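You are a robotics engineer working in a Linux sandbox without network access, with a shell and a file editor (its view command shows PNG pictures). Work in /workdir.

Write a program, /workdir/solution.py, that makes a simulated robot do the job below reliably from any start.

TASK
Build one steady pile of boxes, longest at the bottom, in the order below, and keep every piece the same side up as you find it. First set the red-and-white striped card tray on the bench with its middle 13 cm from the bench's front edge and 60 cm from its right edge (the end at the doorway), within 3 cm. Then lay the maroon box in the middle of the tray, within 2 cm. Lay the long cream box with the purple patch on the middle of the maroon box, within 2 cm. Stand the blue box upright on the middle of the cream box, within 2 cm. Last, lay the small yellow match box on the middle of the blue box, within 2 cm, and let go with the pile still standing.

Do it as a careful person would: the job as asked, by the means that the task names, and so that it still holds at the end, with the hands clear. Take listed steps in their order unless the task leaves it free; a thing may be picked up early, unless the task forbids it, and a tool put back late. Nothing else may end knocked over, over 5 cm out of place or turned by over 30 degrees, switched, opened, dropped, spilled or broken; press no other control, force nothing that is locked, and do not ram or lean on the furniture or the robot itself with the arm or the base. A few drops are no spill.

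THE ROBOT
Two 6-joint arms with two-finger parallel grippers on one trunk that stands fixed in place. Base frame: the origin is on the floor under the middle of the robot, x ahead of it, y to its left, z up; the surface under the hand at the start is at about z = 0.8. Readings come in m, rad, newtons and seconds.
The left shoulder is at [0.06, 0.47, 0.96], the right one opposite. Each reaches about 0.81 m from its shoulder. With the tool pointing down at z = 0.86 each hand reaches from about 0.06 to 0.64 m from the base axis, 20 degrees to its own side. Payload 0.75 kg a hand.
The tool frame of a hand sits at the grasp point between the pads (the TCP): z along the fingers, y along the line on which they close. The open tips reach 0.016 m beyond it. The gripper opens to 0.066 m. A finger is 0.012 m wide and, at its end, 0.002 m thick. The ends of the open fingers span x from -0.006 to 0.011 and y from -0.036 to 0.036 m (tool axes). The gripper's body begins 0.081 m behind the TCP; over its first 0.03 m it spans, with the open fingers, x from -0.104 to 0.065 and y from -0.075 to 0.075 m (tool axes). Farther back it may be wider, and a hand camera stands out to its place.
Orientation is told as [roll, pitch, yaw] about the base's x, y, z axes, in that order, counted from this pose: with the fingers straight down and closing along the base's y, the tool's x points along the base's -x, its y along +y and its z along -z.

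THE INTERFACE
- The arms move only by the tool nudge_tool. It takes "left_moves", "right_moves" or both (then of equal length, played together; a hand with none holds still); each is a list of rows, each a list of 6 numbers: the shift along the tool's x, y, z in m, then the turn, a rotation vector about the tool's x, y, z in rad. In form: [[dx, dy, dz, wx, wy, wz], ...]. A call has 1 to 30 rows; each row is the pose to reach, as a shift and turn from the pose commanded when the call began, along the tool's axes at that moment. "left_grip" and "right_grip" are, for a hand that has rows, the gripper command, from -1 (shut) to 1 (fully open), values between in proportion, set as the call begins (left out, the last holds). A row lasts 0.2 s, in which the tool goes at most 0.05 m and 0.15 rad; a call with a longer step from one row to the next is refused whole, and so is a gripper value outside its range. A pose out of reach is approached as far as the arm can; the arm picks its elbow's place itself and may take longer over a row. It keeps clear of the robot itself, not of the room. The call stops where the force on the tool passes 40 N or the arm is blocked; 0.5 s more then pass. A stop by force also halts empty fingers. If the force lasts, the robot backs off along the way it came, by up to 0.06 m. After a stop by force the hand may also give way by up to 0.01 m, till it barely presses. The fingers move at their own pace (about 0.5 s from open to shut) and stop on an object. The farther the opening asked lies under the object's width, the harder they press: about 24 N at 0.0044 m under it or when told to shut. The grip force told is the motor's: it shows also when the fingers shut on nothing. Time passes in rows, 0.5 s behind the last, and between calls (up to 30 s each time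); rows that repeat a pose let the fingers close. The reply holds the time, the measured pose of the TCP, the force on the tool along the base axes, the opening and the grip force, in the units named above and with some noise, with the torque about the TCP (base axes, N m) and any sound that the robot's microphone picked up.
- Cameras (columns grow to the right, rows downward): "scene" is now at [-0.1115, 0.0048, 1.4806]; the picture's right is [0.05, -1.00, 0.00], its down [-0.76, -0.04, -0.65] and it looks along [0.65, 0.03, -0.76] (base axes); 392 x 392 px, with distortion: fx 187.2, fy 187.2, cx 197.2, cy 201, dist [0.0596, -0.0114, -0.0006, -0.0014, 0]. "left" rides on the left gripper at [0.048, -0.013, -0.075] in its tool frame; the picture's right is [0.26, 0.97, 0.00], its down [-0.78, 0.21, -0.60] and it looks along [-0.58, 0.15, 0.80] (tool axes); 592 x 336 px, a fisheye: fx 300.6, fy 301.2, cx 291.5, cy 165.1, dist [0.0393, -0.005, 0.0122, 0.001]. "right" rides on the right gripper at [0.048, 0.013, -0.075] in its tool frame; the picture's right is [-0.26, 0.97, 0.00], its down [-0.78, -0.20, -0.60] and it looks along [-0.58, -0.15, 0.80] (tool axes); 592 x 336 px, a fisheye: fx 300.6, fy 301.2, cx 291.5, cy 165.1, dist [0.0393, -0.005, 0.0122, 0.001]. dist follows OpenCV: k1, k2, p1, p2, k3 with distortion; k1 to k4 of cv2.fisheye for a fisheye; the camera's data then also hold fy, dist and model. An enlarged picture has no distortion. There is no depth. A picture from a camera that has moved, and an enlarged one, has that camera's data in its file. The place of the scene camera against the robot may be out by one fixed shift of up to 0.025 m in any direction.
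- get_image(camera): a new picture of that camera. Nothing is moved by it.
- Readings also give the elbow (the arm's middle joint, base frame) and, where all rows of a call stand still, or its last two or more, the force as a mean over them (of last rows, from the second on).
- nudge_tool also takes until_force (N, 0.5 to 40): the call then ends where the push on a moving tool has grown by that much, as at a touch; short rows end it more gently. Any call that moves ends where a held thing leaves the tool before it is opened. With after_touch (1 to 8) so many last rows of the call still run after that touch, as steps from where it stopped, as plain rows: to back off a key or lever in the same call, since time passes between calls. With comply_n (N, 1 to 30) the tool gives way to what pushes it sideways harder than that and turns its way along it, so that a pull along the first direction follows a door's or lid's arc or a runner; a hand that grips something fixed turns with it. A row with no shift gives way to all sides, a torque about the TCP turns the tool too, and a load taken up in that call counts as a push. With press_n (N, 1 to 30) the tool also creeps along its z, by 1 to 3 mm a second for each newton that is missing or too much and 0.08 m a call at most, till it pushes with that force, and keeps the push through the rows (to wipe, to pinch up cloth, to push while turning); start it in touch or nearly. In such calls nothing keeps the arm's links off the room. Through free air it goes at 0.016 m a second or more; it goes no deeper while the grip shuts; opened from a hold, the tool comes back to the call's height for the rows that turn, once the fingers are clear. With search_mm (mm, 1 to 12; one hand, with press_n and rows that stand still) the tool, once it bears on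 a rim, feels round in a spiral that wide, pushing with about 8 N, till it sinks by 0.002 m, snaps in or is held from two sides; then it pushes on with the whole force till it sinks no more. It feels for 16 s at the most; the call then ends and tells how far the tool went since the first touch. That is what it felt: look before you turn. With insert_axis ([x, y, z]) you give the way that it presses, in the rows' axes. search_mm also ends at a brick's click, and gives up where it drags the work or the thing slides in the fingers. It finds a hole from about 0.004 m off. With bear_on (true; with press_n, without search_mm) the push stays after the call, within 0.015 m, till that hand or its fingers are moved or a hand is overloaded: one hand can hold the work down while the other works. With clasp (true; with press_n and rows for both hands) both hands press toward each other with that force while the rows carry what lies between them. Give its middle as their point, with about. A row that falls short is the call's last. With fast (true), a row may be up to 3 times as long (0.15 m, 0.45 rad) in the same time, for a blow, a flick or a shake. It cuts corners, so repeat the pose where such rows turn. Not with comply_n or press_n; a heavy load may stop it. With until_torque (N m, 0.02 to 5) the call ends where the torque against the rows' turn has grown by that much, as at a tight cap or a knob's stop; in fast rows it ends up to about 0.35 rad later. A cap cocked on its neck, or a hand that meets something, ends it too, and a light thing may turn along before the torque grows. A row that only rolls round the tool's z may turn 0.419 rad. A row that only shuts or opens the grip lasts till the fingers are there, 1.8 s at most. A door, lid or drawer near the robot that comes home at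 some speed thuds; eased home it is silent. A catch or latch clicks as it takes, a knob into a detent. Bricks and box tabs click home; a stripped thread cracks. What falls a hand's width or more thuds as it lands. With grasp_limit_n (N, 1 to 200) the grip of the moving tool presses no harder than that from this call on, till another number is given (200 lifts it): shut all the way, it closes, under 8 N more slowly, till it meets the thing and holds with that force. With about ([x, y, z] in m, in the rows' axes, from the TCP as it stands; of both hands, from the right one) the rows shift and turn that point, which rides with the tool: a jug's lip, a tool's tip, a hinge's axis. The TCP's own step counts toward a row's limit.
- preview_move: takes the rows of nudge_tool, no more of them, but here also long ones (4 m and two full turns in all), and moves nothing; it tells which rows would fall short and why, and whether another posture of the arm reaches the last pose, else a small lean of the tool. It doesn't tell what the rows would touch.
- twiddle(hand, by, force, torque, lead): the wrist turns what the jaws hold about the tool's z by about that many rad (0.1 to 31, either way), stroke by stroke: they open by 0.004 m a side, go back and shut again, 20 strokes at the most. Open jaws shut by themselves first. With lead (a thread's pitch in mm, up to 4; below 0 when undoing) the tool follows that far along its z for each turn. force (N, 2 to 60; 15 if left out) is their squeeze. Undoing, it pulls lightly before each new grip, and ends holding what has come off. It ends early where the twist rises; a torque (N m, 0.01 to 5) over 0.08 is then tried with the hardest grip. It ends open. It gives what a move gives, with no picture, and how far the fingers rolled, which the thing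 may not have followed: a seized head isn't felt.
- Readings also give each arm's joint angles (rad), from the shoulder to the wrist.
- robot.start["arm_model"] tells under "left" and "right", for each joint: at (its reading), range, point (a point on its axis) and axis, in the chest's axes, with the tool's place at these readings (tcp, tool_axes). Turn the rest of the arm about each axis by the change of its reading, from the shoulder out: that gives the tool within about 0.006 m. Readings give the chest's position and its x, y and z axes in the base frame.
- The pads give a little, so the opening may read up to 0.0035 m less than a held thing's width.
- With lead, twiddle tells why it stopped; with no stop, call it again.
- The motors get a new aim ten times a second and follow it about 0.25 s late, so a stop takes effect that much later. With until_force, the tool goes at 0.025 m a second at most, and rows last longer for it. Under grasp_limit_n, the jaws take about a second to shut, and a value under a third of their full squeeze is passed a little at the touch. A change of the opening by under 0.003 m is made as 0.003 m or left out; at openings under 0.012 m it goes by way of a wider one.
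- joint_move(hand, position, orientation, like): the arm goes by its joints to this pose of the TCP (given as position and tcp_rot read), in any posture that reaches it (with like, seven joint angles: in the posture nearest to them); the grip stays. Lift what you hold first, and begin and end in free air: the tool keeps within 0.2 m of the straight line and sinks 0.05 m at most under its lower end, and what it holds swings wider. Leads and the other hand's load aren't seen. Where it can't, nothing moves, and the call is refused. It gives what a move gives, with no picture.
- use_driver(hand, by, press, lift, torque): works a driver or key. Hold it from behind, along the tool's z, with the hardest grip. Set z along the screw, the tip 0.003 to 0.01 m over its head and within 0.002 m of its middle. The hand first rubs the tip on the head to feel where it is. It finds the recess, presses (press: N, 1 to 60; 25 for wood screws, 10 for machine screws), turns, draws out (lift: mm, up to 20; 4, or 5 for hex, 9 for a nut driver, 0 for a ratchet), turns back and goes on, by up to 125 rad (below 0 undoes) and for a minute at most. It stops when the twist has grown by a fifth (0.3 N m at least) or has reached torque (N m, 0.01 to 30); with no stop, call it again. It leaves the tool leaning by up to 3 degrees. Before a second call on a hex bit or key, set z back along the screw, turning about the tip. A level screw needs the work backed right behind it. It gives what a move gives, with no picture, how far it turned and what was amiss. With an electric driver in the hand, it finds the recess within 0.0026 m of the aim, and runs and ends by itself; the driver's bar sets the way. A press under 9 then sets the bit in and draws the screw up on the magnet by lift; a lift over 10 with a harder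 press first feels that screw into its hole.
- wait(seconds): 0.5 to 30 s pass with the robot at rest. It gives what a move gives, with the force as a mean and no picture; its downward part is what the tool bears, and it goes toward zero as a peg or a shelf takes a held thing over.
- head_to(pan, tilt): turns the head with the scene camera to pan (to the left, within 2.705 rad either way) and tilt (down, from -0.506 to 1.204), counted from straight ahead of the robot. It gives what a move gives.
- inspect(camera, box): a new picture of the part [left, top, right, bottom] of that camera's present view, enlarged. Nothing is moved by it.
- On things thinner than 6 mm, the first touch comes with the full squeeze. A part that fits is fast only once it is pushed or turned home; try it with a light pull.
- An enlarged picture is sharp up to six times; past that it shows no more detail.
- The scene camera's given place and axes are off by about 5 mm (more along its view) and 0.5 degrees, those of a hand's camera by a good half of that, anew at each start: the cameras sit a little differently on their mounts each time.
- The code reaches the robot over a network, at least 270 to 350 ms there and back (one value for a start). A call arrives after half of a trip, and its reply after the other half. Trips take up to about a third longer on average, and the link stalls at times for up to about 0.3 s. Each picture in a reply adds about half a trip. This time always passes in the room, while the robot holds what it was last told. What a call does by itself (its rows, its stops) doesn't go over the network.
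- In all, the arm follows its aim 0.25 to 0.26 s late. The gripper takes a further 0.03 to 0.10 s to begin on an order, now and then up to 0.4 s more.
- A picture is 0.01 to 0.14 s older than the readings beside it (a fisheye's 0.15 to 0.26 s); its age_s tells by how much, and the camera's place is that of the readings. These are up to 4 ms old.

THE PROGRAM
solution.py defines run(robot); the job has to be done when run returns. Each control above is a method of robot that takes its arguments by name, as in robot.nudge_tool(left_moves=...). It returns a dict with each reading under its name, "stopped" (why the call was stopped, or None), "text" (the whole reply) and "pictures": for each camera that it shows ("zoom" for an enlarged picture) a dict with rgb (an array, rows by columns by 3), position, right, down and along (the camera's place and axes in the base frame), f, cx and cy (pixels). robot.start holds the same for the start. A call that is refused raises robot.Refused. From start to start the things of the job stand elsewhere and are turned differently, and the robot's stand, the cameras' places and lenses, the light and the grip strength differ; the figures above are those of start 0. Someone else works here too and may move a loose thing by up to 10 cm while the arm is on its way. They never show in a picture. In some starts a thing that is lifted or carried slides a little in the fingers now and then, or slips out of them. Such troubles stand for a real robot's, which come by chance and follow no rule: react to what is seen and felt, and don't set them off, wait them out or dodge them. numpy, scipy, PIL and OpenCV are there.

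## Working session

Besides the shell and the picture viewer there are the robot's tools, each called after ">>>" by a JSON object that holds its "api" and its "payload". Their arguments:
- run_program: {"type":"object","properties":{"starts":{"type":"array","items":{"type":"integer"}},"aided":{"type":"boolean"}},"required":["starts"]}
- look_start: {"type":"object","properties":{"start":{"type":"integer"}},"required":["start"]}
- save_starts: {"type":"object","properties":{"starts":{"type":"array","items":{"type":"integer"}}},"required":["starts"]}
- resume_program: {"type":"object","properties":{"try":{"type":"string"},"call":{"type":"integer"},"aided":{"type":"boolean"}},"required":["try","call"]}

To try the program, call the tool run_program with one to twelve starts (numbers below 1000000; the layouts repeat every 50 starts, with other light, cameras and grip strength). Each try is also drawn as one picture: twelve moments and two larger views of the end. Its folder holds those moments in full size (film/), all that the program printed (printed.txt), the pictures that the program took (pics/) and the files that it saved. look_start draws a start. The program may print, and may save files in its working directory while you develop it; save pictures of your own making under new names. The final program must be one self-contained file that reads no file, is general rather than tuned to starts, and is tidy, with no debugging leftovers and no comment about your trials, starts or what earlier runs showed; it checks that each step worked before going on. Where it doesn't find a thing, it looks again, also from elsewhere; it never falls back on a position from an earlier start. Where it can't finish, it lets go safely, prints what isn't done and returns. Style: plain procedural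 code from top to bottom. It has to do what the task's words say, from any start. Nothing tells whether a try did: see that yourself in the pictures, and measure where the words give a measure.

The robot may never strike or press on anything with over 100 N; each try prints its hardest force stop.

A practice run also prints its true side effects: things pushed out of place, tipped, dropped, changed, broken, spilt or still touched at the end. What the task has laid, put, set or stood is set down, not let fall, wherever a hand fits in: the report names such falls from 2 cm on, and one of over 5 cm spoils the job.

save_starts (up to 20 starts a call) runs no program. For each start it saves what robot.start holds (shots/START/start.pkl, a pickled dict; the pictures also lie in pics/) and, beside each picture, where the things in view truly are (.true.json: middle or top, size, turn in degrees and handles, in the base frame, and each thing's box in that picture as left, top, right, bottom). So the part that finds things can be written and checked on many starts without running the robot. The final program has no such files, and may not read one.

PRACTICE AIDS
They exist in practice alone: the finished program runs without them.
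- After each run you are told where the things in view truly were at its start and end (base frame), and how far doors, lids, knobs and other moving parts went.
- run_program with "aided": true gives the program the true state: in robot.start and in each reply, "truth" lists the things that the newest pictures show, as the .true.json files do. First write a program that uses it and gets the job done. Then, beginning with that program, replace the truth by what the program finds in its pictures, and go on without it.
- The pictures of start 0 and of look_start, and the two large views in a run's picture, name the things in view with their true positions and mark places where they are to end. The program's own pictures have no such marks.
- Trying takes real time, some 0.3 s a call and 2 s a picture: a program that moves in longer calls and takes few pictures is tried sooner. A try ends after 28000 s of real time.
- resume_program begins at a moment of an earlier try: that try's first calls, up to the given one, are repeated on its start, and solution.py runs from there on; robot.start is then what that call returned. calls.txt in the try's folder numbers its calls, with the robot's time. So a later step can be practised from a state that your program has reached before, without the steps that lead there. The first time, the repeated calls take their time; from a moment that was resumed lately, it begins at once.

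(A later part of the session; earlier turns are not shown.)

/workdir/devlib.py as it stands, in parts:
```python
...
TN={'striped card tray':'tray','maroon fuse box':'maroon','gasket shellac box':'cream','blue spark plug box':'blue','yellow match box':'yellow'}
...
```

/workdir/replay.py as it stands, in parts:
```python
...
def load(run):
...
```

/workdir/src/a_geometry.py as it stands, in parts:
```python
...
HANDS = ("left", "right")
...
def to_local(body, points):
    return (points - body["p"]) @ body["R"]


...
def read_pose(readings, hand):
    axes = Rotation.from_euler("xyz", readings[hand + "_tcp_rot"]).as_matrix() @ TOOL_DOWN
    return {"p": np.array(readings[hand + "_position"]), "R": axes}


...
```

View /workdir/v/a.png

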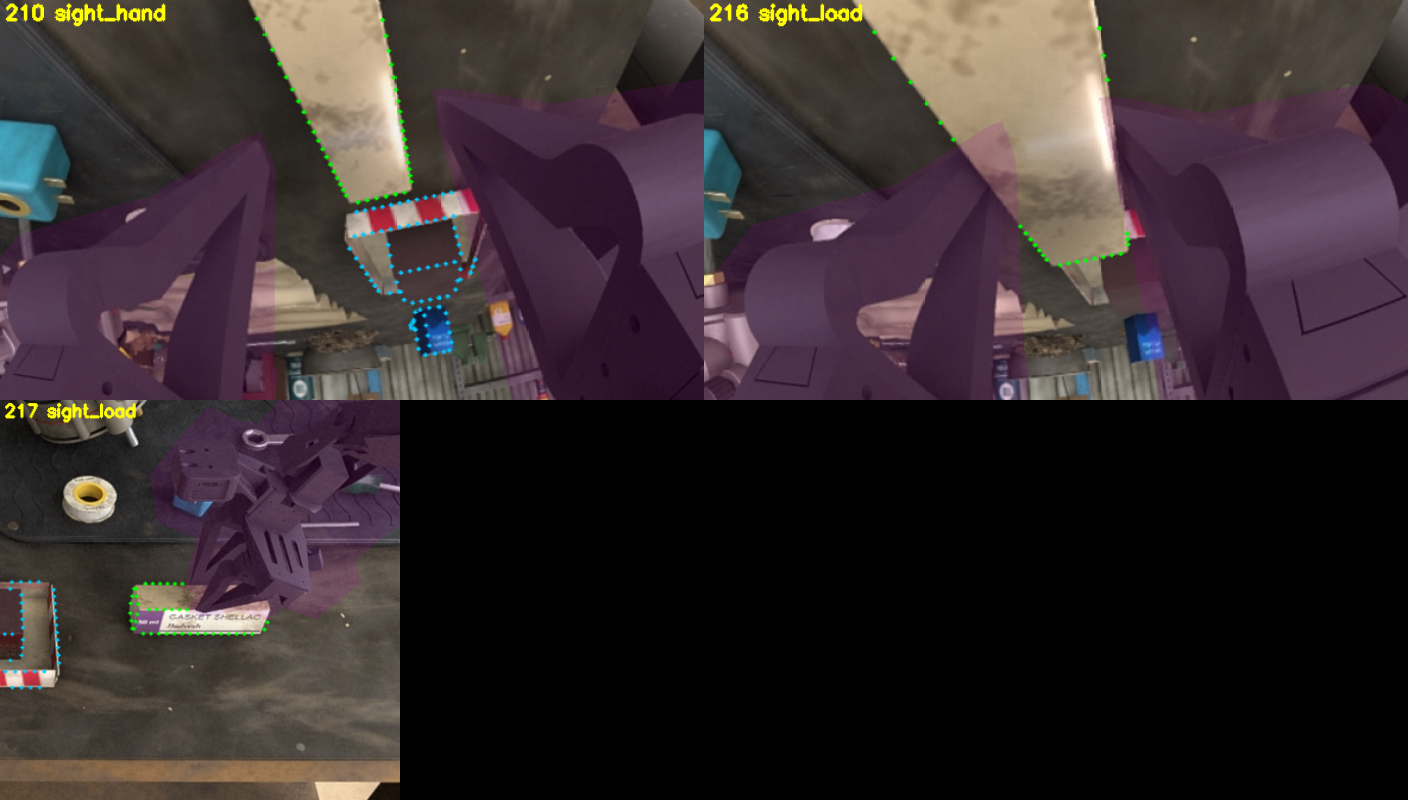

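```bash
cd /workdir && cat > slips.py <<'E'
import sys
from devlib import *
for run in sorted(sum([glob.glob(f'runs/{a}*') for a in sys.argv[1:]],[])):
    try: s,log=pickle.load(open(run+'/log.pkl','rb'))
    except: continue
    held={};read=s
    for k,(n,a,rep) in enumerate(log,1):
        if isinstance(rep,str): continue
        if 'clock' in rep: read=rep
        for h in HANDS:
            g=a.get(h+'_grip')
            if g is not None: held[h]={'t':read['clock']} if g==-1 else None
            if not held.get(h): continue
            pose=read_pose(read,h);T=[t for t in rep.get('truth') or [] if t['name'] in TN and 'centre' in t]
            if 'name' not in held[h]:
                if not T: continue
                held[h]['name']=min(T,key=lambda t:np.linalg.norm(pose['p']-t['centre']))['name']
            T=[t for t in T if t['name']==held[h]['name']]
            if not T: continue
            t=T[0];loc=to_local(pose,np.array(t['centre']));tilt=t.get('tilt',0)
            if 'loc' in held[h]:
                d=loc-held[h]['loc'];far=np.linalg.norm(pose['p']-held[h]['p'])
                lim=(0.004+0.015*far)*(2 if 'tray' in t['name'] else 1)
                if np.linalg.norm(d)>lim or abs(tilt-held[h]['tilt'])>3.5: print(run[5:],k,TN[t['name']],'dt %.1f-%.1f'%(held[h]['c']-held[h]['t'],read['clock']-held[h]['t']),'moved %.0f'%(far*1000),'d',np.round(d*1000),'tilt',held[h]['tilt'],tilt,'z',t['centre'][2],'STOP' if rep.get('stopped') else '')
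            held[h].update(loc=loc,p=pose['p'],tilt=tilt,c=read['clock'])
E
python3 slips.py 010 011 012 013
```

```text
010_start1 46 blue dt 1.1-8.1 moved 427 d [ 9.  1. -6.] tilt 1 1 z 0.883 
010_start1 277 blue dt 1.1-8.4 moved 390 d [-9. -5.  4.] tilt 0 2 z 0.916 
011_start0 309 yellow dt 2.0-9.1 moved 301 d [ 9. -5.  2.] tilt 0 2 z 0.947 
011_start5 311 yellow dt 1.8-8.9 moved 386 d [17.  9. -1.] tilt 1 3 z 0.876 
011_start5 312 yellow dt 8.9-12.5 moved 191 d [4. 8. 0.] tilt 3 2 z 0.981 
011_start6 42 blue dt 1.9-8.9 moved 410 d [ 8. 10.  2.] tilt 1 3 z 0.854 
011_start6 161 maroon dt 12.4-16.4 moved 21 d [2. 0. 5.] tilt 1 0 z 0.827 
011_start6 242 blue dt 1.8-8.9 moved 415 d [-6. -5. 11.] tilt 0 2 z 0.872 
012_start12 276 blue dt 1.8-8.3 moved 349 d [ -6. -11.   2.] tilt 1 1 z 0.929 
012_start13 120 tray dt 1.9-8.7 moved 265 d [ 15. -12. -11.] tilt 1 1 z 0.819 
012_start16 84 yellow dt 11.2-14.5 moved 9 d [0. 0. 0.] tilt 5 1 z 0.82 
012_start7 317 yellow dt 8.0-13.0 moved 231 d [-4. -8.  2.] tilt 2 4 z 1.001 
012_start9 80 yellow dt 1.9-8.2 moved 255 d [-6. -5.  4.] tilt 1 3 z 0.829 
012_start9 229 blue dt 1.9-8.7 moved 370 d [ 3.  2. 12.] tilt 0 1 z 0.903 
012_start9 270 yellow dt 1.8-8.6 moved 272 d [-4.  7. -2.] tilt 2 0 z 0.986 
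013_start11 90 yellow dt 1.8-8.4 moved 365 d [ 4. -3.  8.] tilt 0 1 z 0.847 
013_start13 125 tray dt 1.9-8.8 moved 266 d [ 15. -12. -11.] tilt 1 1 z 0.818 
013_start13 262 blue dt 1.8-8.6 moved 361 d [10.  2. -1.] tilt 0 2 z 0.93 
013_start16 109 yellow dt 1.8-8.6 moved 343 d [-3. -1.  6.] tilt 0 4 z 0.908 
013_start16 113 yellow dt 12.7-16.5 moved 8 d [-0.  0. -0.] tilt 7 1 z 0.816 
013_start16 117 yellow dt 17.7-21.1 moved 3 d [ 0. -1. -0.] tilt 0 5 z 0.818 
013_start16 217 cream dt 1.8-1.8 moved 0 d [ 8.  0. 17.] tilt 0 0 z 0.818 
013_start16 218 cream dt 1.8-5.5 moved 67 d [46. -5.  5.] tilt 0 0 z 0.818 STOP
013_start16 301 blue dt 23.8-27.8 moved 2 d [ 0.  0. -1.] tilt 4 0 z 0.931 
013_start18 112 yellow dt 10.3-13.7 moved 11 d [ 1. -2.  1.] tilt 1 7 z 0.816 
013_start18 116 yellow dt 15.0-18.2 moved 5 d [-0.  3.  0.] tilt 7 1 z 0.816 
013_start18 186 maroon dt 1.8-7.5 moved 225 d [ 6. -5.  1.] tilt 1 1 z 0.854 
013_start18 229 cream dt 2.0-7.2 moved 195 d [ 6. -8.  4.] tilt 0 2 z 0.87 
013_start20 155 maroon dt 12.7-16.7 moved 20 d [3. 0. 5.] tilt 1 2 z 0.827 
013_start21 88 yellow dt 1.9-8.8 moved 391 d [9. 2. 6.] tilt 1 1 z 0.84 
013_start21 271 blue dt 30.3-31.5 moved 4 d [1. 0. 4.] tilt 1 1 z 0.928 
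013_start21 310 yellow dt 1.8-8.7 moved 389 d [ -1. -11.   2.] tilt 1 1 z 0.826 
013_start22 87 yellow dt 1.8-8.7 moved 342 d [  2. -10.   8.] tilt 1 0 z 0.826 
013_start22 196 cream dt 1.9-7.7 moved 231 d [-8.  3. -0.] tilt 0 1 z 0.872 
013_start22 285 yellow dt 1.9-8.7 moved 296 d [-10.   2.   4.] tilt 0 1 z 0.933 
013_start23 119 tray dt 1.8-8.4 moved 208 d [ 11. -10.  -1.] tilt 1 1 z 0.824 
013_start23 234 blue dt 1.8-8.6 moved 310 d [13.  7. -0.] tilt 0 1 z 0.871 
013_start23 235 blue dt 8.6-12.2 moved 152 d [ 2. -8. -4.] tilt 1 2 z 0.931 
013_start23 273 yellow dt 1.8-8.5 moved 280 d [ 3. -6.  5.] tilt 1 1 z 0.851 
013_start24 296 yellow dt 1.8-8.4 moved 275 d [-1. -8. -7.] tilt 1 1 z 0.854 
013_start24 297 yellow dt 8.4-12.8 moved 193 d [-8. -2. -3.] tilt 1 2 z 0.99 
```

```bash
cd /workdir && f(){ awk -v a=$2 -v b=$3 '$1>=a && $1<=b' runs/$1/notes.txt | grep 'load\|touch\|PLAN' | cut -c1-165| sed 's/  */ /g'; echo; }; f 013_start16 95 125; f 013_start18 95 125; for r in runs/013*; do echo -n "$r "; awk '/PLAN/{printf "%s%s ", n?n:"", " " substr($3,1,1); n=0} / load /{n++} END{print n}' $r/notes.txt; done
```

```text
108 load yellow [332. 39.5 822.8] yaw 0.4 tilt 4.8 | err [-0. 11.5 -1.2] yaw -0.6 truetilt 0 60/62 c0.80 0/0 c0.00 w 0.0483
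112 load yellow [429.7 547.7 811.3] yaw 60.1 tilt 7.9 | err [ 0.7 12.7 -0.7] yaw 0.1 truetilt 7 59/60 c0.88 17/18 c0.87 w 0.0483
116 load yellow [430.2 554.9 814.6] yaw 59.8 tilt 5.0 | err [ 0.2 12.9 -1.4] yaw -0.2 truetilt 0 60/62 c0.84 12/14 c0.80 w 0.0483
119 load yellow [430.1 554.1 816.8] yaw 60.6 tilt 0.3 | err [ 1.1 13.1 -1.2] yaw -0.4 truetilt 5 60/62 c0.84 19/20 c0.82 w 0.0483
121 touch [-0.7 -0.7 -0.2] [-2.6, -0.2, 10.4]
123 load yellow [428.5 553.5 807.2] yaw 60.1 tilt 0.3 | err [ 0.5 12.5 -1.8] yaw 0.1 truetilt 4 60/62 c0.83 17/19 c0.80 w 0.0483

 95 PLAN yellow left cost 5.3 lean 10 head -40>-30 reach 0.529>0.313 bend 0.85>0.55 open 0.066 to [397.4 468. 807.5] 
107 load yellow [447.7 64.6 821.1] yaw 49.4 tilt 1.3 | err [-0.3 -2.4 -0.9] yaw -0.6 truetilt 0 61/62 c0.80 10/10 c0.86 w 0.0476
111 load yellow [399.5 466.6 826.3] yaw 60.6 tilt 6.0 | err [-5.5 -3.4 -1.7] yaw -0.4 truetilt 1 60/61 c0.75 4/6 c0.73 w 0.0476
115 load yellow [398.7 470.4 820.7] yaw 59.8 tilt 5.4 | err [-3.3 -0.6 1.7] yaw -0.2 truetilt 7 60/62 c0.75 10/11 c0.80 w 0.0476
118 load yellow [394.6 464.9 816.3] yaw 59.6 tilt 0.6 | err [-7.4 -4.1 0.3] yaw -0.4 truetilt 1 61/62 c0.77 7/10 c0.41 w 0.0476
122 load yellow [399. 468.9 818. ] yaw 60.2 tilt 0.2 | err [-6. -4.1 -0. ] yaw -0.8 truetilt 1 61/62 c0.76 4/10 c0.42 w 0.0476
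124 touch [0.7 0.8 0.6] [-2.8, 1.1, 15.1]

runs/013_start11  b 4 y 3 t 5 m 4 c 4 b 4 y 4
runs/013_start13  b 4 y 5 t 4 m 7 c 4 b 4 y 3
runs/013_start14  b 4 y 4 t 4 m  m 4 c 3 b 5 b 4 c 4 c 4 c 4 c 4 c 4
runs/013_start16  b  b 4 y 5 t 4 m 4 c 1 c 4 b 8 y 4
runs/013_start17  b 5 y 4 t 21 m 4 c 4 b 4 y 4
runs/013_start18  b  b 4 y 6 t 4 m 5 c 4 b 4 y 4
runs/013_start19  b 4 y  y 4 t 4 m 4 c 4 b 4 y 4
runs/013_start20  b 4 y 4 t 4 m 5 c 3 b 4 y 4
runs/013_start21  b 4 y 4 t 4 m 4 c 4 b  b 6 y 4
runs/013_start22  b 4 y 4 t 4 m 4 c 5 b 4 y 4
runs/013_start23  b 4 y 4 t 4 m 4 c 4 b 4 y 4
runs/013_start24  b 4 y 5 t 5 m 4 c 5 b 3 y 4
```

```bash
cd /workdir && awk '/PLAN tray/{p=1} /PLAN maroon/{p=0} p' runs/013_start17/notes.txt | grep 'load\|touch\|PLAN\|seen tray' | cut -c1-150| sed 's/  */ /g' | head -14;  awk '/PLAN tray/{p=1} /PLAN maroon/{p=0} p' runs/013_start17/notes.txt | grep 'touch\|set_down\|seen tray'| cut -c1-150; H=330 python3 replay.py 013_start17 130-139 sight_load
```

```text
120 PLAN tray left cost 1.1 lean 25 head 0>-90 reach 0.346>0.535 bend 0.39>0.72 open 0.030 to [369.9 -5.9 810.2] 
132 load tray [399.9 183.2 832.1] yaw 0.9 tilt 0.4 | err [ 7.9 -6.8 -0.9] yaw -0.1 truetilt 1 7/8 c1.00 82/92 c0.99 w 0.0018
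135 load tray [372. -1.7 818.5] yaw -89.0 tilt 1.4 | err [ 9. -7.7 -0.5] yaw -0.0 truetilt 1 8/8 c0.00 76/78 c1.00 w 0.0018
138 load tray [376.9 -5. 812.9] yaw -90.3 tilt 1.4 | err [14.9 -7. -9.1] yaw -0.3 truetilt 1 12/12 c0.00 71/77 c1.00 w 0.0018
142 load tray [365.5 -7.3 826.7] yaw -89.4 tilt 0.7 | err [ 9.5 -8.3 -2.3] yaw 0.6 truetilt 1 6/12 c0.00 75/78 c1.00 w 0.0018
146 load tray [375.6 -4.7 811.6] yaw -89.6 tilt 0.8 | err [14.6 -6.7 -9.4] yaw 0.4 truetilt 0 12/12 c0.00 72/77 c1.00 w 0.0018
150 load tray [363. -6.3 826.1] yaw -89.7 tilt 1.1 | err [10. -8.3 -1.9] yaw 0.3 truetilt 1 6/12 c0.00 75/78 c1.00 w 0.0018
153 load tray [374.4 -4.4 812. ] yaw -89.7 tilt 0.4 | err [14.4 -7.4 -9. ] yaw 0.3 truetilt 0 12/12 c0.00 73/77 c1.00 w 0.0018
161 touch [-1.8 0.6 -8.5] [-1.4, 2.3, 6.3]
163 load tray [367.9 -5.6 802.6] yaw -89.7 tilt 0.5 | err [13.9 -6.6 -8.4] yaw 0.3 truetilt 0 6/11 c0.00 73/77 c0.99 w 0.0018
165 load tray [368. -5.7 802.5] yaw -89.7 tilt 0.5 | err [14. -6.7 -8.5] yaw 0.3 truetilt 0 6/12 c0.00 73/77 c0.99 w 0.0018
168 load tray [366.2 -7.7 825.9] yaw -89.6 tilt 0.6 | err [10.2 -7.7 -2.1] yaw 0.4 truetilt 1 6/12 c0.00 75/77 c1.00 w 0.0018
172 load tray [375.7 -5.5 812. ] yaw -89.9 tilt 1.0 | err [14.7 -6.5 -9. ] yaw 0.1 truetilt 0 12/12 c0.00 72/77 c1.00 w 0.0018
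176 load tray [364.1 -7.1 827. ] yaw -89.4 tilt 1.0 | err [10.1 -8.1 -2. ] yaw 0.6 truetilt 1 6/12 c0.00 75/78 c1.00 w 0.0018
161   touch [-1.8  0.6 -8.5] [-1.4, 2.3, 6.3]
182   touch [-0.7  1.3 -0.2] [-6.2, 6.0, 5.8]
216   touch [ 0.5 -1.3 -8.2] [7.2, -6.8, 8.7]
218  set_down True
229    seen tray [363.6  -8.  810.2] yaw -89.6 tilt 0.0 | err [ 8.6 -8.   0.2] yaw 0.4 truetilt 0 87/90 c0.96
6 pictures
```

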